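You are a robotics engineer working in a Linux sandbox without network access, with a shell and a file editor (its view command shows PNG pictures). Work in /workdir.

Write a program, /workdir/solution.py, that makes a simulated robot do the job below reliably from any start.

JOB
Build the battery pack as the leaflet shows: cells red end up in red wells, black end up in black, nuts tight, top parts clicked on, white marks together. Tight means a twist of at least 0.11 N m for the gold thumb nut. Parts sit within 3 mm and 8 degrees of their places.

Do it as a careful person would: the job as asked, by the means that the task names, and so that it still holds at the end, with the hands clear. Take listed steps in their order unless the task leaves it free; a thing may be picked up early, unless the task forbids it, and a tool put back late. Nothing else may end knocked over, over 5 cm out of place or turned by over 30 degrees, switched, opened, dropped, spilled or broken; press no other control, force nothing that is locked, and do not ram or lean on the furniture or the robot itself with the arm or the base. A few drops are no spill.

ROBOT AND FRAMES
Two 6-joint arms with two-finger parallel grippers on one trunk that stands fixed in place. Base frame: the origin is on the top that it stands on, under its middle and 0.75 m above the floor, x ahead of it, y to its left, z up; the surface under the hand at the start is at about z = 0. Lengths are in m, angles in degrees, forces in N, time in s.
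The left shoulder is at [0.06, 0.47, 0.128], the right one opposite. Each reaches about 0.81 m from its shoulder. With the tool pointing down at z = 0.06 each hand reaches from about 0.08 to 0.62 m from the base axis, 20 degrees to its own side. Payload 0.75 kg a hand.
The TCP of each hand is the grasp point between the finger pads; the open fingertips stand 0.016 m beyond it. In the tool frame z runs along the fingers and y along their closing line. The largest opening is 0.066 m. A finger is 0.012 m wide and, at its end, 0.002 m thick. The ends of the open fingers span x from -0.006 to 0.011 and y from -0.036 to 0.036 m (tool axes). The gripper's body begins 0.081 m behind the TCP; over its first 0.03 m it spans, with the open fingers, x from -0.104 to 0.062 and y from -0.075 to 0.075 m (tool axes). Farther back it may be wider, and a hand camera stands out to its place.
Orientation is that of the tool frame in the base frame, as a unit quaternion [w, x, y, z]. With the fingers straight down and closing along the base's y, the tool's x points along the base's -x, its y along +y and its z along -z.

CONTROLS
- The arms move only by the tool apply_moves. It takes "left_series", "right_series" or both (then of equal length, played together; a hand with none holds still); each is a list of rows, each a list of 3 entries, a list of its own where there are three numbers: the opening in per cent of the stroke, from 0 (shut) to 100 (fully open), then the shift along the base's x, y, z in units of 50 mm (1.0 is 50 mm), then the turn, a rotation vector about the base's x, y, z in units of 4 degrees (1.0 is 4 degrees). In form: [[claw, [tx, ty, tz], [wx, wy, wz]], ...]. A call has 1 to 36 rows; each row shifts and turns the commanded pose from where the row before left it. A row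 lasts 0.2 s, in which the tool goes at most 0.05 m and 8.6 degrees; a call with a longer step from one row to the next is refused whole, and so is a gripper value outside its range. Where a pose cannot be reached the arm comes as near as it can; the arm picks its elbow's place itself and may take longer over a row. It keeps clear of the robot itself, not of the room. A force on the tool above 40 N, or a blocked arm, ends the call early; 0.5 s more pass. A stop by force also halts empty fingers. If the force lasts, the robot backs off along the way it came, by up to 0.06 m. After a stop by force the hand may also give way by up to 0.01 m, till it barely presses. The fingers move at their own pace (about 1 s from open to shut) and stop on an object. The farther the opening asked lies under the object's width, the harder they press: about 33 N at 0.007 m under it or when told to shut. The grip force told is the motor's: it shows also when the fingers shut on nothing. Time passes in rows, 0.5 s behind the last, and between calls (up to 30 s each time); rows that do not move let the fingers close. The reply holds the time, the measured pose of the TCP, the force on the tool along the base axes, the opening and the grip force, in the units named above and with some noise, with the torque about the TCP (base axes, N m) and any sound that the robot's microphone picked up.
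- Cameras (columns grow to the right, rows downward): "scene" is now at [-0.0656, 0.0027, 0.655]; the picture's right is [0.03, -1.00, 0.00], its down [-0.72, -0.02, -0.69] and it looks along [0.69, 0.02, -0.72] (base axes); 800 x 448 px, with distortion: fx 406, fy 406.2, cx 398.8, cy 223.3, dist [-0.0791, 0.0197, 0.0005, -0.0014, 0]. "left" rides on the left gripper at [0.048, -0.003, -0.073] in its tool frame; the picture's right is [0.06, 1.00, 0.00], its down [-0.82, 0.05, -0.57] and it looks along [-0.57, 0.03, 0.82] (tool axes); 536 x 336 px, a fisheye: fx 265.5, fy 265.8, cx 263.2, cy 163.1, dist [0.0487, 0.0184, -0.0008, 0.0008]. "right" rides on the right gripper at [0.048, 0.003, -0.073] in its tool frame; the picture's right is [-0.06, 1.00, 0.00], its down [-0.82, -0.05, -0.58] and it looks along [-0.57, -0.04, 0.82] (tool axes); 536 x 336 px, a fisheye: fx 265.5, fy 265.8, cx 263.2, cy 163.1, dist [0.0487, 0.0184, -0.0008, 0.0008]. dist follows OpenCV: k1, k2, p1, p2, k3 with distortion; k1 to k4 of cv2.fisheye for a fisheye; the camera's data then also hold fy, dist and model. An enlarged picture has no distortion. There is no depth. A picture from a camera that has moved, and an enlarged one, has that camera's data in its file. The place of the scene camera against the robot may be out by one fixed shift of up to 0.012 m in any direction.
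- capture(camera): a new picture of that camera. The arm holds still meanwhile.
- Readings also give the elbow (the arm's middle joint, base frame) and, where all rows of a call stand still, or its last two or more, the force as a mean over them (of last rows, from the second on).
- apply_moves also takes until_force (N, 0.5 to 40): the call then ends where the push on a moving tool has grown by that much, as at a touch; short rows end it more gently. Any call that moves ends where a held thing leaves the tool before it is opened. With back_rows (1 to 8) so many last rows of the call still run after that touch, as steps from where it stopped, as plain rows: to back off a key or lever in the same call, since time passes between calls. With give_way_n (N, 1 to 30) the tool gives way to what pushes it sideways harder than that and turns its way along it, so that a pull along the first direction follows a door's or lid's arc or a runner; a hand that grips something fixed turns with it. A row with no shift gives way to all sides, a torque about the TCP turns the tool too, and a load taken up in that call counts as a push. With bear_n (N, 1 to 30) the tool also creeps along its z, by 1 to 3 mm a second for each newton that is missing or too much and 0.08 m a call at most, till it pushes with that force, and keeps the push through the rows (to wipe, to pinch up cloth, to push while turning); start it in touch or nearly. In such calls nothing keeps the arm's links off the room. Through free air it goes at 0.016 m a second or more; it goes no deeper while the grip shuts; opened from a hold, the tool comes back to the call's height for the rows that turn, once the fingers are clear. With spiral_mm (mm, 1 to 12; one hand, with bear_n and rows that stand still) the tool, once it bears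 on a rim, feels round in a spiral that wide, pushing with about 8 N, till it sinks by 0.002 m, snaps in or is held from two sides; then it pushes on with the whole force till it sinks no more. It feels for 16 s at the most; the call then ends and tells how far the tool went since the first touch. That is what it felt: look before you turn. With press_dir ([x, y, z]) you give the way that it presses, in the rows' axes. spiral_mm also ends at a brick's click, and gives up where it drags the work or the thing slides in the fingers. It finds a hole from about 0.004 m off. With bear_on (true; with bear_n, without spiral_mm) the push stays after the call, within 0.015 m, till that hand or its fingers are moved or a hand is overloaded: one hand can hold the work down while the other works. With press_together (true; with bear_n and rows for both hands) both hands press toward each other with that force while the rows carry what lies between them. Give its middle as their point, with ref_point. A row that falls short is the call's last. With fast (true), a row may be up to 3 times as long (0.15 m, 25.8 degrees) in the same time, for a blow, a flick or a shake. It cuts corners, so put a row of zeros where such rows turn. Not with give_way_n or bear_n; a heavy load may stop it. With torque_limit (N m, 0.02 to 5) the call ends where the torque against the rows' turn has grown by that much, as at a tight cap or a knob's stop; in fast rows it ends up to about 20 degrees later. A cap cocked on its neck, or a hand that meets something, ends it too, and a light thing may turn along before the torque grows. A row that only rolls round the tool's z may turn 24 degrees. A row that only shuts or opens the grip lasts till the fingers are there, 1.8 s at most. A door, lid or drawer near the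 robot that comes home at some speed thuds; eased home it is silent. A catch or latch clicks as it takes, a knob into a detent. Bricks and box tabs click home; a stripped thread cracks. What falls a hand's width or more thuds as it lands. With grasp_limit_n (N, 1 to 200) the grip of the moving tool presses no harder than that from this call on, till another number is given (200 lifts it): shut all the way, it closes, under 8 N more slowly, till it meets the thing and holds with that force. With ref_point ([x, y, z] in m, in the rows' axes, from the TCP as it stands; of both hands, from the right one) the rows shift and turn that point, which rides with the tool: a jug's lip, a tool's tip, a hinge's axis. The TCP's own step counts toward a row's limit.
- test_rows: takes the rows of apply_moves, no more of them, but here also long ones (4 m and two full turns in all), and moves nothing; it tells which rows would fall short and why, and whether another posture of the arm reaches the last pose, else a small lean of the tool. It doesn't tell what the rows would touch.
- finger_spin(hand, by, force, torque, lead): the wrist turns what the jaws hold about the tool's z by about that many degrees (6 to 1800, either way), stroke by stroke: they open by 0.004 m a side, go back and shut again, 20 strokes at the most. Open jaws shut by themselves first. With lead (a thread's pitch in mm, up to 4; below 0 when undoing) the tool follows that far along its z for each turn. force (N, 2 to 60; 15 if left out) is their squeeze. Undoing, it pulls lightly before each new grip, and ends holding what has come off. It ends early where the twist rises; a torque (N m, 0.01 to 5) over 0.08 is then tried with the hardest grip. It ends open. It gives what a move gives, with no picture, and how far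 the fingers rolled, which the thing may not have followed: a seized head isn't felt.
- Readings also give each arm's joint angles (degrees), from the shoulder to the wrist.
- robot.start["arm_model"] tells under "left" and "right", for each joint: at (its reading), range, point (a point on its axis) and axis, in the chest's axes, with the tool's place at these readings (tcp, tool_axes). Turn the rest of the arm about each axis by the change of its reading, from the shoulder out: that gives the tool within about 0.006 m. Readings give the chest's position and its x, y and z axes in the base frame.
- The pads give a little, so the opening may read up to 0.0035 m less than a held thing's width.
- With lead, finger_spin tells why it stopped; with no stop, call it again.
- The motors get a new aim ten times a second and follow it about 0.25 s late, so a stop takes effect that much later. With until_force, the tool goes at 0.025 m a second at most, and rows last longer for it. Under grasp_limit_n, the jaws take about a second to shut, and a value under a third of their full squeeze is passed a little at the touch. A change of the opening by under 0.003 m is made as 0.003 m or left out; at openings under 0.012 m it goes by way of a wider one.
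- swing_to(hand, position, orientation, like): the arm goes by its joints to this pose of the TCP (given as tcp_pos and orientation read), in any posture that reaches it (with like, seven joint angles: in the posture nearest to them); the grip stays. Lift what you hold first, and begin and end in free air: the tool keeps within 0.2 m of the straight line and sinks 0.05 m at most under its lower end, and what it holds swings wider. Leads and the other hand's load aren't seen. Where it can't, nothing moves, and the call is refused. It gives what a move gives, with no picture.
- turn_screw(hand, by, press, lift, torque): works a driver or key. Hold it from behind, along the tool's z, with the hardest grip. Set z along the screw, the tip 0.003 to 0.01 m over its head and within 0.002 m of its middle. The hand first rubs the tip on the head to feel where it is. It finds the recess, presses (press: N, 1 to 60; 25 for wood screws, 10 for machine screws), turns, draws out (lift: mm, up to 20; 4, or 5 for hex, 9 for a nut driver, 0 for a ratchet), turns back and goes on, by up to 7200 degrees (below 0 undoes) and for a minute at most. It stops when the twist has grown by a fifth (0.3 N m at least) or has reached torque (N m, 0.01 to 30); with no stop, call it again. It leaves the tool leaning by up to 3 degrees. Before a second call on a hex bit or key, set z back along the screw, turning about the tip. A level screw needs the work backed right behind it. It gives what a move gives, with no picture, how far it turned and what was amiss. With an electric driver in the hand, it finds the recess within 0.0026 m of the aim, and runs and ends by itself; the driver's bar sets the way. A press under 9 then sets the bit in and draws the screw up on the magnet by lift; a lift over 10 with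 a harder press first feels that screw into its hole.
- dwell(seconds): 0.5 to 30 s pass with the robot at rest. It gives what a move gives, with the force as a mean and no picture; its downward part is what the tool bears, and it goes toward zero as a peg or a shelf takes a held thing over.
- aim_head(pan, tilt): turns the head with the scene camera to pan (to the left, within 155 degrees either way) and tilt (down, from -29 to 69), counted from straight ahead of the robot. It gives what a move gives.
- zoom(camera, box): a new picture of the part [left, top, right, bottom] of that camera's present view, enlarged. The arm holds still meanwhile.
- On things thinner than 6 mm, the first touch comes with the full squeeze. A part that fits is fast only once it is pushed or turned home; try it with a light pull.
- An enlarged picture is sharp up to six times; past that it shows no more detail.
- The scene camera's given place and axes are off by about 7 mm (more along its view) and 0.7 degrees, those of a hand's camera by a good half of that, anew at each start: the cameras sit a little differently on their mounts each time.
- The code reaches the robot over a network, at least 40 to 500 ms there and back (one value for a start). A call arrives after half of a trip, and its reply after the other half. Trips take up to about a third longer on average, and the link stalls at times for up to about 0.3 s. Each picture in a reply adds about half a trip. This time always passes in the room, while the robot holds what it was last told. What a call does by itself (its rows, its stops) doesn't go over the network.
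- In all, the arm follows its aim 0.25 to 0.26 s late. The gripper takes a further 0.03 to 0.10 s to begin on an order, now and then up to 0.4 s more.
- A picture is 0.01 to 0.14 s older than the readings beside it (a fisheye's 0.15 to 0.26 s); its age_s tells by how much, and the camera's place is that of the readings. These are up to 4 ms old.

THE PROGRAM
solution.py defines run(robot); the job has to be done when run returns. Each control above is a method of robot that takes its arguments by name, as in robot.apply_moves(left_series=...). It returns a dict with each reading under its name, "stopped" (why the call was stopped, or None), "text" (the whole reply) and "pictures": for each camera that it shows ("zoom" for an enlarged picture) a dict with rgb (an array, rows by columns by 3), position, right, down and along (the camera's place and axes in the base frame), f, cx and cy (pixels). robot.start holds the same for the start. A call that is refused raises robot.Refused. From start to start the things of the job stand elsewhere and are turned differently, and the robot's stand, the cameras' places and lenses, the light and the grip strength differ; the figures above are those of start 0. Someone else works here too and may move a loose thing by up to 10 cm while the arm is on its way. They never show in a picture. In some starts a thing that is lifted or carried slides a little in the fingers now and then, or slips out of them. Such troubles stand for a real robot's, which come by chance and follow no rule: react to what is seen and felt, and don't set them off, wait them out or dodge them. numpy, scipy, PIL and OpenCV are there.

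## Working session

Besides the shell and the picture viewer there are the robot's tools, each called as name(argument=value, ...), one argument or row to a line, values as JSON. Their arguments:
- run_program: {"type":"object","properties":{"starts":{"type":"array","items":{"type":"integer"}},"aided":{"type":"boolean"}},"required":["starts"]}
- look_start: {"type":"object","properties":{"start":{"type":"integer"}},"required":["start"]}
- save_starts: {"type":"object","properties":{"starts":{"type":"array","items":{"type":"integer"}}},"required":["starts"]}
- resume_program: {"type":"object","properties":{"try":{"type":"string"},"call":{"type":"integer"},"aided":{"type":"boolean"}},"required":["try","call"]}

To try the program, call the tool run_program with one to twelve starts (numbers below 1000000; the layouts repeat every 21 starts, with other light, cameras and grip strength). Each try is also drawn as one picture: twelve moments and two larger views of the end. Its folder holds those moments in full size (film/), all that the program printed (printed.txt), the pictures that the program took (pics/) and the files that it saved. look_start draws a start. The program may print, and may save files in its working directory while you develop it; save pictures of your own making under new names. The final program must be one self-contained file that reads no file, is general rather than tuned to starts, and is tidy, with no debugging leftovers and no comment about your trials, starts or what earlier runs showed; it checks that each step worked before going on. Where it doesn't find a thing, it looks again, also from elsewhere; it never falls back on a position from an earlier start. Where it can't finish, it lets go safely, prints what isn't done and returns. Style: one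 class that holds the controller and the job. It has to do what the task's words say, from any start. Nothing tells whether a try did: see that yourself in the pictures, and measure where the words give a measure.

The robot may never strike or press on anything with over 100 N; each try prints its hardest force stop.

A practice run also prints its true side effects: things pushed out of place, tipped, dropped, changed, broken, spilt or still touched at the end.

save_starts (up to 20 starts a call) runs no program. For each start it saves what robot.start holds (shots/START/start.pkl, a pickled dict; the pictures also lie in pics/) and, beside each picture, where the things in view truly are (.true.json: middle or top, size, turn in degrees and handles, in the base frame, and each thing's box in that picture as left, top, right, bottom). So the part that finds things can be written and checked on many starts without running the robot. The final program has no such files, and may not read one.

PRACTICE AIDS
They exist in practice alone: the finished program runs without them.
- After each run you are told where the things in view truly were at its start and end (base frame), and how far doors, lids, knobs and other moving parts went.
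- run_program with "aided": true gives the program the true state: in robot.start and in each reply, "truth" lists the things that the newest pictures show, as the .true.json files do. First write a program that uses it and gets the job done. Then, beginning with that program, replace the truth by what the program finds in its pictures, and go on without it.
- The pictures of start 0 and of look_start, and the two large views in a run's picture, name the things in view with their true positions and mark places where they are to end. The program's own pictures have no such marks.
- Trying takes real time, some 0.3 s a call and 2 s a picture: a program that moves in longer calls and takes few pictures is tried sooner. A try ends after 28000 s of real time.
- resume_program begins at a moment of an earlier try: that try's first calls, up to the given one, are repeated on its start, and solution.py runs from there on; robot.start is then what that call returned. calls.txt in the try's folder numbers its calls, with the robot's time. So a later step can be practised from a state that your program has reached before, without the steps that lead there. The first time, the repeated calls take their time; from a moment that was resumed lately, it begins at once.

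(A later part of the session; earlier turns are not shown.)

```bash
cd /workdir && cat src/50_job.py dev/wrap.py dev/e9.py dev/snap.sh
```

```text
    # ------------------------------------------------------------ the job

    def seated(self, kind):
        return next((part for part in self.parts if part.place and part.kind is kind), None)

    def host(self, target):
        """The seated part that a place lies on, if it does not lie on the holder."""
        return self.seated(target.on)

    def seat(self, target):
        return (self.host(target) or self.holder).T @ target.T

    def occupant(self, target):
        return next((part for part in self.parts if part.place is target), None)

    def done(self, target):
        return any(part.place is target and part.fast for part in self.parts)

    def miss(self, part, target):
        """How far a part lies from a place: sideways, in height, and by its turn."""
        seat = self.seat(target)
        shift = middle(part) - place(seat, part.shape.middle)
        if len(part.kind.spins) > 2:
            return norm(shift[:2]), shift[2], angle(part.T[:3, 2], seat[:3, 2])
        return norm(shift[:2]), shift[2], min(apart(part.T, seat @ spin)[1] for spin in part.kind.spins)

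    def confirm(self, arm, part, pushed_home):
        """Looks whether a part that was let go is in its place, and whether it is all the way down."""
        self.look(arm, self.region(arm, part), [(part, 1.5, 2)], 3)
        aside, high, turned = self.miss(part, part.place)
        self.note('miss', part, part.place)
        if part.score < 0.3:
            self.forget(part)
        elif aside > 2.6 or turned > 7 or high > part.kind.gates[-1] - 1:
            part.place = None
        else:
            part.fast = pushed_home and high < 1.6

    def bring(self, target):
        """Takes a loose part to a place, or one stage nearer to it."""
        self.survey()
        if not self.loose(target.kind):
            self.hunt(target.kind)
        route = self.plan(self.loose(target.kind), self.seat(target))
        self.note('plan', route)
        part = route.part
        first, *stages, last = route.stops
        self.pick(part, first)
        if stages and not stages[0].aloft:
            return self.lay_down(first.arm, stages[0].T)
        if stages:
            self.hand_over(part, *stages)
        clicks = self.clicks
        self.insert(last.arm, target)
        self.let_go(last.arm)
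        self.rise(last.arm, 35)
        self.confirm(last.arm, part, part.kind is not NUT and (self.clicks > clicks or not target.on))

    def fasten(self, part):
        """Makes a part fast that is in its place; one that will not go down is to be taken out again."""
        if part.kind is NUT:
            self.tighten(part)
        else:
            self.confirm(self.press(part), part, True)
        if not part.fast:
            part.place = None

    def recover(self):
        """Frees both hands and takes them out of the way."""
        for arm in sorted(self.arms, key=lambda one: one.held is not None):
            if arm.held and arm.opening < arm.width - 5:
                self.forget(arm.held)
                self.let_go(arm, 14)
            if arm.held and arm.held.place:
                self.let_go(arm)
            if place(arm.T, TIP)[2] < 150:
                self.rise(arm, 40)
            if arm.held:
                self.find_pack(self.tiles()[0])
                self.lay_down(arm)
            self.park(arm)

    def persist(self, step, done, tries=10):
        """Repeats a step till it is done; after any trouble the hands are freed first."""
        troubled = False
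        for _ in range(tries):
            if done():
                break
            try:
                if troubled:
                    self.recover()
                troubled = False
                step()
            except (RuntimeError, ValueError, cv2.error, self.robot.Refused) as trouble:
                print(f'Trouble: {trouble}.')
                self.note('trouble', trouble)
                troubled = True
        return done()

    def fill(self, target):
        return self.persist(lambda: self.fasten(part) if (part := self.occupant(target)) else self.bring(target),
                            lambda: self.done(target))

    def prepare(self):
        for arm in self.arms:
            goal = joint_angles(arm.shoulder, pose([330, 620 * arm.side, 260], tool(30 * arm.side, 0)))
            raised = arm.read - 8 * np.eye(6)[1]
            self.drive(arm, [*np.linspace(arm.read, raised, 4)[1:], *np.linspace(raised, goal, 22)[1:]])
            self.trust(arm)
        self.find_fixtures()
        self.survey()
        for arm in self.arms:
            self.calibrate(arm)

    def build(self):
        self.prepare()
        for target in PLACES:
            if not self.fill(target):
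                break
        self.recover()


import pickle, time, traceback
np.set_printoptions(precision=2, suppress=True, linewidth=200)
_out = []
def print(*a): _out.append(' '.join(str(x) for x in a).replace('np.float64', '').replace('np.int64', ''))
def r2(x): return np.round(np.asarray(x, float), 2)
class Dev(PackBuilder):
    def __init__(s, robot):
        s.log = []; s.ready = []; s.n = 0; s.start = {k: v for k, v in robot.start.items()}
        global SNAP
        if robot.start['t'] < 5: SNAP = None
        if SNAP: s.robot = robot; restore(s, SNAP)
        else: super().__init__(robot)
    def call(s, control, **kw):
        pre = {a.name: dict(aim=a.aim.copy(), way=a.way.copy(), command=a.command.copy(), read=a.read.copy()) for a in s.arms}
        r = super().call(control, **kw); s.n += 1
        d = {k: v for k, v in r.items() if k != 'pictures'}
        d['pictures'] = {c: {k: v for k, v in p.items() if k != 'rgb'} for c, p in r.get('pictures', {}).items()}
        d.update(control=control, args=kw, pre=pre, who=[f.name for f in traceback.extract_stack()[-8:-1]], post={a.name: dict(read=a.read.copy(), T=a.T.copy()) for a in s.arms})
        s.log.append(d)
        if r.get('stopped'): print(s.n, 'STOPPED', r['stopped'])
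        snd = [l for l in r.get('text', '').split('\n') if any(w in l for w in ('sound', 'heard', 'click', 'thud', 'crack', 'microphone', 'snap'))]
        if snd: print(s.n, 'SOUND', snd)
        return r
    def learn(s, arm, free, view):
        m = arm.mount; q = free.step @ inverse(free.prior) @ free.step; super().learn(arm, free, view); s.last = free
        if q > 25: print(s.n, '  SURPRISE', round(q))
        if not s.parts or arm.name not in s.ready: print(s.n, '  cal', r2(free.step), r2(twist_between(m, arm.mount)))
    def look(s, arm, points, subjects, reach=3):
        before = [p.T.copy() for p, _, _ in subjects]; g = arm.grip.copy() if arm.held else None
        v = super().look(arm, points, subjects, reach)
        print(s.n, '  look', arm.name[0], r2(s.last.step), *[(p.kind.name, round(p.score, 2), r2(twist_between(b if p is not arm.held else g, p.T if p is not arm.held else arm.grip)).tolist()) for (p, _, _), b in zip(subjects, before)], 'H', r2(agreement(v, s.holder)))
        return v
    def tiles(s):
        v = super().tiles()
        if s.parts: print(s.n, ' tiles H', r2(agreement(v, s.holder)), ' '.join(f"{p.kind.name[:3]}{'*' * bool(p.place)}:{a[0]:.2f}/{a[1]}" for p in s.parts for a in [agreement(v, p)]))
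        return v
    def calibrate(s, arm):
        super().calibrate(arm); s.ready.append(arm.name); print(s.n, 'calib', arm.name, arm.errors[:9], 'mount', twist_between(arm.given_mount, arm.mount))
    def note(s, what, *a):
        if what == 'plan':
            print(s.n, 'plan', round(a[0].cost, 1), [(t.arm.name, round(angle(-(t.T @ t.hold.T)[:3, 2], Z)), round(t.hold.width), joint_angles(t.arm.base, t.T @ t.hold.T).round().astype(int).tolist()) for t in a[0].stops]); return
        if what == 'mount': print(s.n, 'mount', r2(twist_between(a[0].given_mount, a[0].mount)), [r2(agreement([v], t)).tolist() for v, t in a[1]]); s.pairs = None; return
        if what == 'miss': print(s.n, '  miss', r2(s.miss(*a)), 'holder', r2(twist_between(s.tray.T, s.holder.T)[[0, 1, 5]])); return
        if what == 'trouble':
            if not isinstance(a[0], RuntimeError): print(traceback.format_exc()[-900:])
            return
        if what == 'twist': print(s.n, '    twist', round(a[1][-1] - a[1][0], 3), 'lag', r2(twist_between(true_pose(a[0], a[0].aim), a[0].T))); return
        if what == 'nut': print(s.n, '    nut', r2(s.miss(a[0], a[0].place)), 'holder', r2(twist_between(s.tray.T, s.holder.T)[[0, 1, 5]])); return
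        if what == 'stroke': print(s.n, 'stroke', a[0].name, round(angle(-a[1][:3, 2], Z)), a[2], joint_angles(a[0].base, a[1]).round()); return
        if what == 'bear': print(s.n, '    bear', r2(twist_between(true_pose(a[0], a[0].aim), a[0].T)), s.log[-1].get(a[0].name + '_mean force')); return
        arm, seat = a[:2]; part = a[2] if len(a) > 2 else arm.held
        h = (part.shape.high - part.shape.low)[2] / 2
        foot = part.shape.middle - h * Z * np.sign(seat[2, 2])
        last = [e for e in s.log if arm.name + '_wrist_force' in e][-1]
        print(s.n, '   ', what, place(part.T, foot) - place(seat, foot), twist_between(seat, part.T)[3:], 'F', last[arm.name + '_wrist_force'], 'open', round(arm.opening, 1))
    def fill(s, target):
        k = [i for i, p in enumerate(PLACES) if p is target][0]
        open(f'snap_{k}.txt', 'w').write(f'{s.n} ' + snapshot(s)); print(s.n, '=====', k, target.name, 'cpu', round(time.process_time()))
        return super().fill(target)
    def build(s):
        if not SNAP: s.prepare()
        for target in PLACES[:UPTO]:
            if not s.done(target) and not s.fill(target): print('GAVE UP', target.name); break
        else: print('ALL DONE')
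        if UPTO > 15: s.recover()
    def save(s):
        pickle.dump(s.log, open('log.pkl', 'wb')); pickle.dump(s.start, open('start.pkl', 'wb'))
def run(robot):
    b = Dev(robot)
    try: b.build()
    except Exception: print(traceback.format_exc()[-1500:])
    finally: b.save(); print('calls', b.n, 'cpu', round(time.process_time())); open('dev.txt', 'w').write('\n'.join(_out) + '\n')

import io, base64, zlib
def _named():
    out = {}
    for k, v in globals().items():
        if isinstance(v, Record) and k.isupper():
            out[k] = v
            if hasattr(v, 'shape') and k != 'BASE': out[k + '.shape'] = v.shape
    for k, v in enumerate(FINGERTIPS + FINGER_ROOTS + [l for _, l in LINKS]): out['arm%d' % k] = v
    for k, v in enumerate(PLACES): out['place%d' % k] = v
    return out
def snapshot(s):
    ids = {id(v): k for k, v in _named().items()}; f = io.BytesIO()
    class P(pickle.Pickler):
        def persistent_id(_, o): return ids.get(id(o)) if isinstance(o, Record) else None
    d = {k: v for k, v in vars(s).items() if k not in ('robot', 'log', 'start', 'last')}
    d['lenses'] = {c: {**p, 'rgb': np.zeros(p['rgb'].shape[:2] + (0,))} for c, p in s.lenses.items()}
    P(f).dump(d); return base64.b64encode(zlib.compress(f.getvalue())).decode()
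def restore(s, text):
    names = _named()
    class U(pickle.Unpickler):
        def persistent_load(_, k): return names[k]
    vars(s).update(U(io.BytesIO(zlib.decompress(base64.b64decode(text)))).load())
SNAP, UPTO = None, 99

UPTO = 0
_b = Dev.build
def _build(s):
    _b(s); s.survey(); open('snap_0.txt', 'w').write(f'{s.n} ' + snapshot(s)); print('missing', [k.name for k in s.missing()])
Dev.build = _build
#!/bin/bash
# snap.sh run_dir k -> dev/snap.py
cd /workdir; python3 - "$@" <<'P'
import sys
n,t=open(f'runs/{sys.argv[1]}/snap_{sys.argv[2]}.txt').read().split()
open('dev/snap.py','w').write(f'SNAP = {t!r}\n'); print('call',n)
P
```

```bash
cd /workdir && sed -n 95,135p src/40_class.py; cat src/30_vision.py
```

```text
        """Plays a path that has to run to its end."""
        if stopped := self.play(arm, path, rest, push):
            self.play(arm, [arm.aim], 2)
            self.trust(arm)
            raise RuntimeError(f'the {arm.name} arm was stopped ({stopped})')

    def set_jaws(self, arm, opening):
        arm.claw = float(np.clip(100 * opening / FULL_OPENING, 0, 100))
        self.drive(arm, [], rest=3)

    def glide(self, arm, T, pace=10):
        """Moves the hand on a straight line."""
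        start = true_pose(arm, arm.aim)
        count = int(apart(start, T) @ [1, 3] / pace) + 1
        self.drive(arm, [reading_for(arm, between(start, T, (k + 1) / count)) for k in range(count)])

    def nudge(self, arm, T, point, slack, pace=6):
        """Moves the hand a short way, sparing joints that would have to turn back against their friction.

        slack tells how much a miss of the point and of the hand's turn matters along each axis.
        """
        wanted = wrap(reading_for(arm, T) - arm.aim)
        J = jacobian(arm.base, arm.aim + arm.errors[:6], point) / np.array(slack)[:, None]
        choices = []
        for used in itertools.product((0, 1), repeat=6):
            A = J * used
            step = np.linalg.solve(A.T @ A + 1e-3 * np.eye(6), A.T @ J @ wanted)
            unsure = (step * arm.way < 0) * 0.7 * FRICTION + 0.03 * np.abs(step) + 0.01 * np.array(used)
            choices.append((norm(J @ (step - wanted)) ** 2 + norm(J * unsure) ** 2, step))
        step = min(choices, key=lambda choice: choice[0])[1]
        count = int(norm(jacobian(arm.base, arm.aim)[:3] @ step) / pace) + 1
        self.drive(arm, [arm.aim + step * (k + 1) / count for k in range(count)])

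    def settle(self, arm, T, point, slack, tries=6):
        """Nudges a free hand till it is at a pose, within the slack."""
        local = place(inverse(T), point)
        for _ in range(tries):
            self.trust(arm)
            miss = np.r_[place(arm.T, local) - point, twist_between(T, arm.T)[3:]]
            if norm(miss / slack) < 1.2:
                break
# ---------------------------------------------------------------- vision

def camera_pose(picture):
    u, _, vt = np.linalg.svd(np.column_stack([picture['right'], picture['down'], picture['along']]))
    return pose(1000 * np.array(picture['position']), u @ vt)


def zoom_box(picture, points):
    """The part of a camera's distorted picture that holds these points of its frame."""
    k, size = picture['dist'], np.array(picture['rgb'].shape[1::-1])
    out, ahead = norm(points[:, :2], axis=1, keepdims=True) + 1e-9, points[:, 2:]
    r = np.minimum(np.arctan2(out, ahead), 1) if len(k) == 4 else np.minimum(out / np.maximum(ahead, 1), 1.5)
    pixels = [picture['cx'], picture['cy']] + picture['f'] * r * (1 + k[0] * r ** 2 + k[1] * r ** 4) * points[:, :2] / out
    low, high = np.clip([pixels.min(0), pixels.max(0)], 0, size)
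    half = np.maximum((high - low) / 2, 40)
    centre = np.clip((low + high) / 2, half, size - half)
    return [int(edge) for edge in np.r_[centre - half, centre + half]]


def make_view(picture, T, scene):
    """A pinhole picture of a scene from camera pose T, balanced so that the tray comes out mid grey."""
    rgb = picture['rgb'].astype(np.float32)
    view = Record(T=T, scene=scene, f=picture['f'], centre=np.array([picture['cx'], picture['cy']]),
                  size=np.array(rgb.shape[1::-1]), shares={})
    few = rgb[::4, ::4].reshape(-1, 3)
    value = few.max(1)
    grey = few[(value - few.min(1) < 0.17 * value) & (value > 62) & (value < 215)]
    if len(grey) > 0.03 * len(few):
        rgb *= 128 / np.median(grey, axis=0)
    view.rgb = cv2.GaussianBlur(rgb, (0, 0), 0.7)
    return view


def project(view, points):
    p = place(inverse(view.T), points)
    return view.centre + view.f * p[..., :2] / np.maximum(p[..., 2:], 1)


def sight(view, pixels):
    """The unit rays through pixels."""
    p = (np.asarray(pixels, float) - view.centre) / view.f
    return unit(np.concatenate([p, np.ones_like(p[..., :1])], -1)) @ view.T[:3, :3].T


def at_height(view, pixels, z):
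    rays = sight(view, pixels)
    return view.T[:3, 3] + rays * (z - view.T[2, 3]) / np.minimum(rays[..., 2:], -1e-3)


def in_frame(view, pixels, margin=3):
    return ((pixels > margin) & (pixels < view.size - 1 - margin)).all(-1)


def pixels_per_mm(view, point):
    return view.f / max((point - view.T[:3, 3]) @ view.T[:3, 2], 20)


def among(thing, things):
    return any(thing is other for other in things)


def colour_shares(rgb):
    """How well each pixel of a float image fits each colour class, from 0 to 1, along a new last axis."""
    hue, saturation, value = cv2.split(cv2.cvtColor(rgb, cv2.COLOR_RGB2HSV))
    lit = ramp(saturation * value, 8, 22)

    def vivid(centre, width, least):
        return ramp(np.abs(wrap(hue - centre)), width + 7, width) * ramp(saturation, least - 0.12, least + 0.05) * lit

    plain = 1 - ramp(saturation, 0.2, 0.38) * lit
    green = np.maximum(vivid(130, 14, 0.52), vivid(133, 10, 0.3) * ramp(saturation * value, 36, 50))
    shares = [vivid(357, 11, 0.33), vivid(24, 8, 0.38), vivid(54, 17, 0.36), vivid(49, 9, 0.42), green,
              vivid(187, 12, 0.45), vivid(226, 14, 0.35), plain * ramp(value, 85, 165), plain * ramp(value, 115, 70),
              plain * ramp(value, 20, 45) * ramp(value, 225, 180), plain,
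              vivid(150, 18, 0.18), np.ones_like(hue)]
    return np.stack(shares, -1)


def coarse_shares(view, cell):
    """The colour shares of the view in square cells of so many pixels, with a stricter white."""
    if cell not in view.shares:
        width, height = view.size // cell
        small = cv2.resize(view.rgb[:height * cell, :width * cell], (width, height), interpolation=cv2.INTER_AREA)
        shares = colour_shares(small).astype(np.float32)
        shares[..., WHITE] *= ramp(small.max(2), 145, 180)
        view.shares[cell] = shares
    return view.shares[cell]


def visible_edges(view, thing):
    """The body's edge points that the view should show, with what it should show to either side of them."""
    eye = view.T[:3, 3]
    local, tangents = outline(thing.shape, place(inverse(thing.T), eye))
    points = place(thing.T, local)
    pixels = project(view, points)
    index = np.flatnonzero(in_frame(view, pixels, 6) & ((points - eye) @ view.T[:3, 2] > 25))
    distance = norm(points[index] - eye, axis=1)
    index = index[cast(view.scene, eye, unit(points[index] - eye))[0] > distance - 0.5]
    along = unit(project(view, points[index] + 0.1 * tangents[index] @ thing.T[:3, :3].T) - pixels[index])
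    across = along[:, ::-1] * [1, -1]
    slot = np.c_[pixels[index] // 5, np.abs(along[:, 0]) > 0.7]
    single = np.unique(slot, axis=0, return_index=True)[1]
    index, across = index[single], across[single]
    _, colours, normals, _ = cast(view.scene, eye, sight(view, np.vstack([pixels[index] + s * across for s in (-2, 2)])))
    colours, normals = colours.reshape(2, -1), normals.reshape(2, -1, 3)
    shade = BRIGHTNESS[colours] * (0.5 + 0.5 * np.maximum(normals[..., 2], 0))
    alike = (normals[0] * normals[1]).sum(1) > 0.7
    creased = ~alike & (np.abs(shade[0] - shade[1]) > 0.15 * shade.max(0)) & ~np.isin(colours[0], (BLACK, GOLD))
    keep = (colours[0] != colours[1]) | creased
    plain = np.isin(colours, (BLACK, GREY, WHITE)).all(0) | (colours[0] == colours[1])
    contrast = np.log(shade[1] / shade[0])
    rise = np.where(plain & (np.abs(contrast) > 0.3), np.sign(contrast), 0)
    return Record(local=local[index[keep]], across=across[keep], colours=colours[:, keep], rise=rise[keep])


def edge_scores(view, pixels, edges, reach):
    """How much the picture looks like each expected edge, at each whole step across it within reach."""
    steps = np.arange(-reach - 4, reach + 5)
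    along = edges.across[:, ::-1] * [1, -1]
    grid = pixels[:, None] + steps[:, None] * edges.across[:, None]
    profile = sum(cv2.remap(view.rgb, (grid + s * along[:, None]).astype(np.float32), None, cv2.INTER_LINEAR,
                            borderMode=cv2.BORDER_REPLICATE) for s in (-1.3, 0, 1.3)) / 3
    change = (profile[:, 2:] - profile[:, :-2]) / 2
    slope = norm(change, axis=2)
    shares = colour_shares(profile)
    shares[..., [GOLD, MAT]] = np.maximum(shares[..., [GOLD, MAT]], 0.6)  # gold mirrors, and cameras bleach the mat
    rows = np.arange(len(pixels))
    before, after = shares[rows, 1:-7, edges.colours[0]], shares[rows, 7:-1, edges.colours[1]]
    swapped = shares[rows, 1:-7, edges.colours[1]] * shares[rows, 7:-1, edges.colours[0]]
    differ = ((edges.colours[0] != edges.colours[1]) & (edges.rise == 0))[:, None]
    inner = slope[:, 3:-3]
    score = inner / (inner + 6) * ramp(inner, 1.2, 2.5) * (0.12 + 0.88 * before) * (0.12 + 0.88 * after)
    score *= np.where(differ, 1 - 0.7 * swapped, 1) * (change[:, 3:-3].sum(2) * edges.rise[:, None] >= 0)
    return score, slope[:, 2:-2]


def find_edges(view, thing, reach):
    """The body's visible edge points, with where the picture shows each of them and how surely."""
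    edges = visible_edges(view, thing)
    edges.pixels, edges.sure, edges.reach = project(view, place(thing.T, edges.local)), np.zeros(0), reach
    if len(edges.local):
        score, slope = edge_scores(view, edges.pixels, edges, reach)
        steps = np.arange(-reach, reach + 1)
        score = score * (slope[:, 1:-1] >= np.maximum(slope[:, :-2], slope[:, 2:]))
        best = (score * np.exp(-0.4 * (steps / reach) ** 2)).argmax(1)
        rows = np.arange(len(best))
        a, b, c = (slope[rows, best + k] for k in range(3))
        offset = steps[best] + np.clip(0.5 * (a - c) / np.minimum(a - 2 * b + c, -1e-6), -0.5, 0.5)
        edges.pixels += offset[:, None] * edges.across
        edges.sure = np.where(score[rows, best] > 0.06, score[rows, best], 0)
    return edges


def edge_errors(view, thing, edges):
    return ((edges.pixels - project(view, place(thing.T, edges.local))) * edges.across).sum(1)


def agreement(views, thing):
    """The share of the body's expected edges that the views show, and the number of those expected."""
    hits = []
    for view in views:
        edges = find_edges(view, thing, 3)
        slack = np.clip(0.45 * pixels_per_mm(view, middle(thing)), 1.4, 2.5)
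        hits += list((edges.sure > 0.12) & (np.abs(edge_errors(view, thing, edges)) < slack))
    return sum(hits) / (len(hits) + 2), len(hits)


def darkness(view, thing, shifts):
    """How much darker the picture is just inside a black body's outline than outside, for each shift of the view."""
    edges = visible_edges(view, thing)
    outward = np.where(edges.colours[0] == BLACK, 4, -4)[:, None] * edges.across
    pixels = project(view, place(thing.T, edges.local) - shifts[:, None])
    shade = np.log(cv2.GaussianBlur(view.rgb.max(2), (0, 0), 1.5) + 8)
    inside, outside = (cv2.remap(shade, (pixels + side * outward).astype(np.float32), None, cv2.INTER_LINEAR,
                                 borderMode=cv2.BORDER_REPLICATE) for side in (-1, 1))
    return np.clip(outside - inside, -0.3, 1).sum(1)


def freedom(members, pivot, shift, twist):
    """One unknown motion of bodies or views, with its expected shift and twist about a pivot."""
    spread = np.r_[np.ones(3) * shift, np.ones(3) * twist]
    return Record(members=members, pivot=np.array(pivot, float), step=np.zeros(6), prior=np.diag(spread ** 2))


def adjust(matches, freedoms, strictness):
    """One robust least-squares step of the freedoms toward matched edge points."""
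    H = block_diag(*[inverse(f.prior) for f in freedoms])
    g = -H @ np.concatenate([f.step for f in freedoms])
    for view, thing, edges in matches:
        points, error = place(thing.T, edges.local), edge_errors(view, thing, edges)
        seen = place(inverse(view.T), points)
        pull = np.c_[edges.across, -(edges.across * seen[:, :2]).sum(1) / seen[:, 2]]
        pull = (pull * view.f / seen[:, 2:]) @ view.T[:3, :3].T
        J = np.zeros((len(points), len(g)))
        for k, f in enumerate(freedoms):
            sign = among(thing, f.members) - among(view, f.members)
            if sign:
                J[:, 6 * k:6 * k + 6] = sign * np.c_[pull, np.radians(np.cross(points - f.pivot, pull))]
        tolerance = edges.reach / strictness
        weight = edges.sure / (1 + (error / tolerance) ** 2) ** 2
        weight *= 60 / (60 + weight.sum()) * 3 / max(tolerance, 1) ** 2
        H += J.T @ (weight[:, None] * J)
        g += J.T @ (weight * error)
    covariance = inverse(H)
    for k, (f, step) in enumerate(zip(freedoms, (covariance @ g).reshape(-1, 6))):
        motion = shifted(about(f.pivot, step[3:]), step[:3])
        for member in f.members:
            member.T = motion @ member.T
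        f.step, f.pivot = f.step + step, f.pivot + step[:3]
        f.doubt = covariance[6 * k:6 * k + 6, 6 * k:6 * k + 6]


def fit(pairs, freedoms, reach):
    """Moves the freedoms till the edges of each (view, body) pair lie on those of the picture, within reach."""
    for share in (1, 0.7, 0.4, 0.2, 0):
        matches = [(view, thing, find_edges(view, thing, int(np.clip(
            share * reach * pixels_per_mm(view, middle(thing)), 3, 24)))) for view, thing in pairs]
        for strictness in (1.7, 2.5, 3.3):
            adjust(matches, freedoms, strictness)


def best_shift(view, bodies, reach):
    """The shift in pixels, within reach, that lays the bodies' colours best over the picture, and how well."""
    pixels = project(view, np.vstack([place(b.T, b.shape.points) for b in bodies]))
    low, high = np.maximum(pixels.min(0) - 12, 0), np.minimum(pixels.max(0) + 12, view.size - 1)
    if (high - low < 12).any():
        return np.zeros(2), 0.0
    cell = int(np.clip(np.sqrt(np.prod(high - low)) / 45, 2, 6))
    shares = coarse_shares(view, cell)
    low, high = (low // cell).astype(int), np.minimum(high // cell, np.array(shares.shape[1::-1]) - 1).astype(int)
    grid = np.stack(np.meshgrid(*map(np.arange, low, high + 1)), -1)
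    _, colour, _, which = cast(view.scene, view.T[:3, 3], sight(view, (grid.reshape(-1, 2) + 0.5) * cell - 0.5))
    colour, which = colour.reshape(grid.shape[:2]), which.reshape(grid.shape[:2])
    own = np.isin(which, [i for i, b in enumerate(view.scene) if among(b, bodies)])
    span = int(reach // cell) + 1
    total, area = np.zeros((2 * span + 1,) * 2, np.float32), 0
    for paint in range(GREY):
        mask = (own & (colour == paint)).astype(np.float32)
        if mask.sum() > 3:
            rim = cv2.dilate(mask, np.ones((7, 7))) * (colour != paint) * (own | (colour != BLACK))
            worth = (0.4 if paint in (BLACK, WHITE) else 1) / np.sqrt(mask.sum())
            window = np.pad(shares[..., paint], span)[low[1]:high[1] + 2 * span + 1, low[0]:high[0] + 2 * span + 1]
            kernel = mask - rim * min(1, 0.8 * mask.sum() / (rim.sum() + 1))
            total += worth * cv2.matchTemplate(window, kernel.astype(np.float32), cv2.TM_CCORR)
            area += worth * mask.sum()
    if not area:
        return np.zeros(2), 0.0
    offsets = np.stack(np.meshgrid(*[np.arange(-span, span + 1)] * 2), -1) * cell
    total = total / area * (1 - 0.1 * (offsets ** 2).sum(-1) / reach ** 2)
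    best = np.unravel_index(total.argmax(), total.shape)
    return offsets[best].astype(float), float(total[best])


def rough_fit(groups, freedoms, reach):
    """Moves the freedoms till the colours of each (view, bodies) group lie over those of the picture."""
    matches = []
    for view, bodies in groups:
        edges = visible_edges(view, bodies[0])
        if len(edges.local) > 10:
            point = edges.local.mean(0)
            shift, score = best_shift(view, bodies, reach * pixels_per_mm(view, place(bodies[0].T, point)))
            if score > 0.25:
                pixel = project(view, place(bodies[0].T, point)) + shift
                matches.append((view, bodies[0], Record(local=np.array([point, point]), across=np.eye(2), reach=30,
                                                        pixels=np.array([pixel, pixel]), sure=np.full(2, 600.0))))
    for _ in range(2):
        adjust(matches, freedoms, 1)


def refit(views, part):
    """Tries whether a part that fits badly fits better some way off."""
    T, free = part.T, freedom([part], middle(part), 15, 8)
    rough_fit([(view, [part]) for view in views], [free], 20)
    fit([(view, part) for view in views], [free], 6)
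    score = agreement(views, part)[0]
    part.T, part.score = (part.T, score) if score > part.score + 0.1 else (T, part.score)
```

```bash
cd /workdir && cat src/35_search.py; ls runs | tail -20; df -h /workdir | tail -1; du -sh runs
```

```text
# ---------------------------------------------------------------- finding things

def unexplained(view):
    """A copy of the view in which the parts of its scene are painted over."""
    cell = 2
    vivid = coarse_shares(view, cell)[..., :BLACK].max(2) > 0.2
    rows, columns = np.nonzero(vivid)
    colours = cast(view.scene, view.T[:3, 3], sight(view, (np.c_[columns, rows] + 0.5) * cell - 0.5))[1]
    known = np.zeros(vivid.shape, np.uint8)
    known[rows, columns] = colours < BLACK
    known = cv2.resize(cv2.dilate(known, np.ones((3, 3))), tuple(view.size), interpolation=cv2.INTER_NEAREST)
    return Record(**{**vars(view), 'shares': {}, 'rgb': np.where(known[..., None], np.float32(128), view.rgb)})


def blobs(view, colour):
    """The middles of the patches of a colour at the height of the tray, with their areas, largest first."""
    cell = 2
    mask = cv2.morphologyEx((coarse_shares(view, cell)[..., colour] > 0.5).astype(np.uint8), cv2.MORPH_OPEN,
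                            np.ones((2, 2)))
    count, labels = cv2.connectedComponents(cv2.dilate(mask, np.ones((3, 3))))
    found = []
    for k in range(1, count):
        pixels = (np.argwhere((labels == k) & (mask > 0))[:, ::-1] + 0.5) * cell - 0.5
        point = at_height(view, pixels.mean(0), 15)
        found.append(Record(pixel=pixels.mean(0), point=point,
                            area=len(pixels) * (cell / pixels_per_mm(view, point)) ** 2))
    return sorted(found, key=lambda blob: -blob.area)


def laid(view, kind, R, pixel, floor):
    """The pose of a part, turned by R, that rests on the floor with its middle at a pixel."""
    centre = R @ kind.shape.middle
    rise = centre[2] - (kind.shape.points @ R[2]).min()
    point = at_height(view, pixel, floor(at_height(view, pixel, TRAY_FLOOR + rise)) + rise)
    return pose(point - centre, R)


def recognise(view, blob, kinds, floor):
    """The part of one of these kinds that best explains a blob; its score is the share of its edges that show."""
    scene, tried = view.scene, []
    scale = pixels_per_mm(view, blob.point)
    for kind in kinds:
        size = kind.shape.radius
        for R in kind.rests:
            if any(part.kind is kind and part.score > 0.55 for part in tried):
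                break
            guesses = []
            for yaw in range(0, 360 // len(kind.spins) if abs(R[2, 2]) > 0.9 else 360, 15):
                part = body(kind.shape, laid(view, kind, turn(yaw * Z) @ R, blob.pixel, floor), kind=kind)
                view.scene = scene + [part]
                shift, part.overlap = best_shift(view, [part], 0.8 * size * scale)
                part.T = laid(view, kind, part.T[:3, :3], blob.pixel + shift, floor)
                guesses.append(part)
            for part in sorted(guesses, key=lambda guess: -guess.overlap)[:2 if len(kind.spins) > 1 else 4]:
                view.scene = scene + [part]
                tilt = max(size / 18, 2.5)
                fit([(view, part)], [freedom([part], middle(part), [10, 10, size / 12], [tilt, tilt, 10])],
                    0.14 * size)
                share, count = agreement([view], part)
                part.score = share * min(1, best_shift(view, [part], 2)[1] + 0.3)
                part.worth = (part.score - 0.3) * np.sqrt(count) * (1 if R is kind.rests[0] else 0.75)
                tried.append(part)
    view.scene = scene
    return max(tried, key=lambda part: part.worth)


def level(part):
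    """Takes a part that seems nearly level to be level."""
    for R in part.kind.rests:
        up = part.T[:3, :3] @ R[2]
        if angle(up, Z) < 2.2:
            part.T = about(middle(part), turn_onto(up, Z)) @ part.T


def leaflet_pose(view):
    """Where the leaflet's foot best fits a patch without mat that has mat behind it and to its sides."""
    step, half = 3, LEAFLET_FOOT.high[:2]
    grid = np.stack(np.meshgrid(np.arange(-100, 520, step), np.arange(-600, 600, step), [0], indexing='ij'), -1)[:, :, 0]
    red, green, _ = cv2.split(cv2.remap(cv2.blur(view.rgb, (3, 3)), project(view, grid).astype(np.float32), None,
                                        cv2.INTER_LINEAR))
    greenness = (green - red) / (green + red + 20)
    mat = ramp(greenness / np.percentile(greenness[green > 0], 80), 0.2, 0.5).astype(np.float32)
    patch = np.stack(np.meshgrid(np.arange(-180, 181, step), np.arange(-270, 271, step), indexing='ij'), -1)
    found = []
    for yaw in range(-20, 21, 2):
        local = patch @ turn(yaw * Z)[:2, :2]
        outside = (np.abs(local) - half).max(2)
        inside, border = (band & (local[..., 0] < 20) for band in (outside < 0, np.abs(outside - 8) < 8))
        fits = cv2.matchTemplate(mat, (border / border.sum() - inside / inside.sum()).astype(np.float32),
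                                 cv2.TM_CCORR)
        i, j = np.unravel_index(fits.argmax(), fits.shape)
        found.append(Record(score=fits[i, j], T=pose(grid[i, j] - np.r_[patch[0, 0], 0], turn(yaw * Z))))
    return max(found, key=lambda guess: guess.score)
017_start9
018_start9
019_start9
020_start9
021_start9
022_start9
023_start21
023_start22
024_start10
024_start11
024_start12
024_start13
024_start14
024_start15
024_start16
024_start17
024_start18
024_start6
024_start7
024_start8
/dev/vda        252G  4.0G   78G   5% /
1.5G	runs
```

```bash
cd /workdir && cat dev/ed.py && sed -n 135,156p src/40_class.py && cp -r src /tmp/src_bak3
```

```text
def sub(f,a,b):
    f=f if '/' in f else [x for x in __import__('glob').glob('/workdir/src/*') if f in x][0]
    s=open(f).read(); assert s.count(a)==1,(f,a,s.count(a)); open(f,'w').write(s.replace(a,b))
                break
            self.nudge(arm, T, point, slack)
        self.trust(arm)

    def obstacles(self, arm=None, without=None):
        """All that an arm must not run into."""
        held = [one.held for one in self.arms] + [without]
        bodies = self.fixtures + [part for part in self.parts if not among(part, held)]
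        return obstacle_set(bodies + (self.other(arm).bodies if arm else []))

    def travel(self, arm, T, opening=None):
        """Swings the arm by its joints to a pose, raised at the shoulder as far as the things on the way ask."""
        if opening is not None:
            arm.claw = float(np.clip(100 * opening / FULL_OPENING, 0, 100))
        start, goal, obstacles = arm.read, reading_for(arm, T), self.obstacles(arm)

        def rows_for(a, b):
            return max(np.abs(b - a).max() / 6, apart(true_pose(arm, a), true_pose(arm, b))[0] / 35) + 1e-3

        def cost_of(a, b, limit):
            cost = 0
            for share in np.linspace(1, 0, int(1.5 * rows_for(a, b)) + 1, endpoint=False):
```

```bash
cd /workdir && ls runs/023_start21 | head -30; tail -45 runs/023_start21/dev.txt | cut -c1-200
```

```text
calls.txt
dev.txt
film
film.png
log.pkl
pics
printed.txt
snap_0.txt
snap_1.txt
snap_10.txt
snap_11.txt
snap_12.txt
snap_13.txt
snap_14.txt
snap_2.txt
snap_3.txt
snap_4.txt
snap_5.txt
snap_6.txt
snap_7.txt
snap_8.txt
snap_9.txt
solution.py
start.pkl
998   look r [-0.16  0.09  0.12  0.05 -0.02 -0.03] ('module', (0.57), [-0.12, 0.02, -0.01, -0.1, 0.0, -0.15]) H [  0.28 114.  ]
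1003     bear [-0.28  0.22  1.51  0.09 -0.05  0.49] [-4.92, -5.93, 8.18]
1004     bear [-0.41  0.14  1.3  -0.07  0.03  0.44] [1.67, 1.87, 18.35]
1005 SOUND ['heard: snap']
1005     bear [-0.5   0.34  0.51 -0.11  0.13  0.45] [0.74, -0.12, 22.89]
1006     bear [-1.04 -0.14  0.59 -0.25  0.2   0.34] [3.22, 2.08, 32.25]
1011   look r [ 0.01 -0.25 -0.09  0.    0.03  0.06] ('module', (0.64), [-0.87, -0.36, -0.94, 1.63, 1.11, 0.98]) H [ 0.59 80.  ]
1011   miss [0.22 0.67 2.15] holder [-13.78 -61.46  27.68]
1011 ===== 14 the fuse cpu 156
1014  tiles H [  0.78 229.  ] cov*:0.80/270 cel*:0.65/15 cel*:0.00/0 cel*:0.00/0 cel*:0.83/10 spa*:0.35/176 lin*:0.23/33 lin*:0.16/23 fus:0.70/107 cel*:0.00/0 cel*:0.35/18 nut*:0.66/63 lin*:0.12/24 nu
1014 plan 27.2 [('left', 23, 28, [-9, 37, 76, -23, 74, 113]), ('left', 21, 28, [-64, 30, 88, 24, 59, -90]), ('right', 26, 28, [69, 50, 54, -24, 63, 64]), ('right', 60, 28, [63, 19, 104, -87, 30, -74])
1018   look l [-0.7   0.62 -0.63  0.06  0.08  0.09] ('fuse', (0.77), [-0.7, -0.63, 0.33, -0.95, -0.73, 0.17]) H [0. 0.]
1023   look l [-0.08 -0.2  -0.24  0.02  0.05  0.02] ('fuse', (0.79), [-0.01, -0.02, -0.06, -0.07, -0.13, 0.06]) H [0. 0.]
1034   look l [ 0.2  -0.71  0.66 -0.07 -0.07 -0.04] ('fuse', (0.78), [0.64, 0.44, -2.07, 0.31, 1.55, -1.56]) H [ 0.7 54. ]
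1041   look l [-0.08 -0.18  0.1   0.   -0.01 -0.07] ('fuse', (0.85), [-1.45, -1.09, 2.95, 0.76, -1.94, -0.77]) H [ 0.73 72.  ]
1044  tiles H [  0.79 141.  ] cov*:0.83/234 cel*:0.53/17 cel*:0.00/0 cel*:0.00/0 cel*:0.33/4 spa*:0.34/121 lin*:0.35/32 lin*:0.47/13 fus:0.56/7 cel*:0.00/0 cel*:0.42/17 nut*:0.66/63 lin*:0.44/23 nut*:
1044 plan 15.5 [('right', 28, 28, [70, 48, 57, -26, 61, 67]), ('right', 60, 28, [63, 19, 104, -87, 30, -74])]
1046 STOPPED stopped in row 28 (right hand): the force on the tool passed its limit at 40 N (the readings are from after the stop); the commanded pose is now the measured one
Trouble: the right arm was stopped (stopped in row 28 (right hand): the force on the tool passed its limit at 40 N (the readings are from after the stop); the commanded pose is now the measured one).
1052  tiles H [  0.04 226.  ] cov*:0.00/277 cel*:0.00/14 cel*:0.00/0 cel*:0.00/0 cel*:0.00/9 spa*:0.01/174 lin*:0.00/34 lin*:0.00/23 fus:0.00/51 cel*:0.00/0 cel*:0.00/18 nut*:0.09/63 lin*:0.00/24 nut*
1053 plan 1000.0 []
Trouble: no way was found to bring a fuse to its place.
1056  tiles H [  0.81 180.  ] cov*:0.78/257 cel*:0.73/9 cel*:0.00/0 cel*:0.00/1 cel*:0.69/11 spa*:0.32/163 lin*:0.24/23 lin*:0.23/24 cel*:0.00/1 cel*:0.37/17 nut*:0.71/36 lin*:0.19/25 nut*:0.66/51 cap
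1056 plan 1000.0 []
Trouble: no way was found to bring a fuse to its place.
1059  tiles H [  0.82 180.  ] cov*:0.77/257 cel*:0.73/9 cel*:0.00/0 cel*:0.00/1 cel*:0.69/11 spa*:0.32/163 lin*:0.24/23 lin*:0.27/24 cel*:0.00/1 cel*:0.37/17 nut*:0.74/36 lin*:0.19/25 nut*:0.68/51 cap
1059 plan 1000.0 []
Trouble: no way was found to bring a fuse to its place.
1062  tiles H [  0.82 180.  ] cov*:0.78/257 cel*:0.73/9 cel*:0.00/0 cel*:0.00/1 cel*:0.69/11 spa*:0.32/163 lin*:0.24/23 lin*:0.27/24 cel*:0.00/1 cel*:0.37/17 nut*:0.74/36 lin*:0.19/25 nut*:0.68/51 cap
1062 plan 1000.0 []
Trouble: no way was found to bring a fuse to its place.
1065  tiles H [  0.81 180.  ] cov*:0.78/257 cel*:0.73/9 cel*:0.00/0 cel*:0.00/1 cel*:0.62/11 spa*:0.31/163 lin*:0.24/23 lin*:0.27/24 cel*:0.00/1 cel*:0.37/17 nut*:0.71/36 lin*:0.19/25 nut*:0.66/51 cap
1065 plan 1000.0 []
Trouble: no way was found to bring a fuse to its place.
1068  tiles H [  0.8 180. ] cov*:0.78/257 cel*:0.64/9 cel*:0.00/0 cel*:0.00/1 cel*:0.69/11 spa*:0.33/163 lin*:0.24/23 lin*:0.27/24 cel*:0.00/1 cel*:0.37/17 nut*:0.71/36 lin*:0.19/25 nut*:0.68/51 cap:0
1068 plan 1000.0 []
Trouble: no way was found to bring a fuse to its place.
1071  tiles H [  0.82 180.  ] cov*:0.78/257 cel*:0.73/9 cel*:0.00/0 cel*:0.00/1 cel*:0.69/11 spa*:0.32/163 lin*:0.24/23 lin*:0.27/24 cel*:0.00/1 cel*:0.37/17 nut*:0.71/36 lin*:0.19/25 nut*:0.70/51 cap
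1071 plan 1000.0 []
Trouble: no way was found to bring a fuse to its place.
1074  tiles H [  0.81 180.  ] cov*:0.77/257 cel*:0.73/9 cel*:0.00/0 cel*:0.00/1 cel*:0.69/11 spa*:0.33/163 lin*:0.24/23 lin*:0.27/24 cel*:0.00/1 cel*:0.37/17 nut*:0.74/36 lin*:0.19/25 nut*:0.66/51 cap
1074 plan 1000.0 []
Trouble: no way was found to bring a fuse to its place.
GAVE UP the fuse
calls 1074 cpu 207
```

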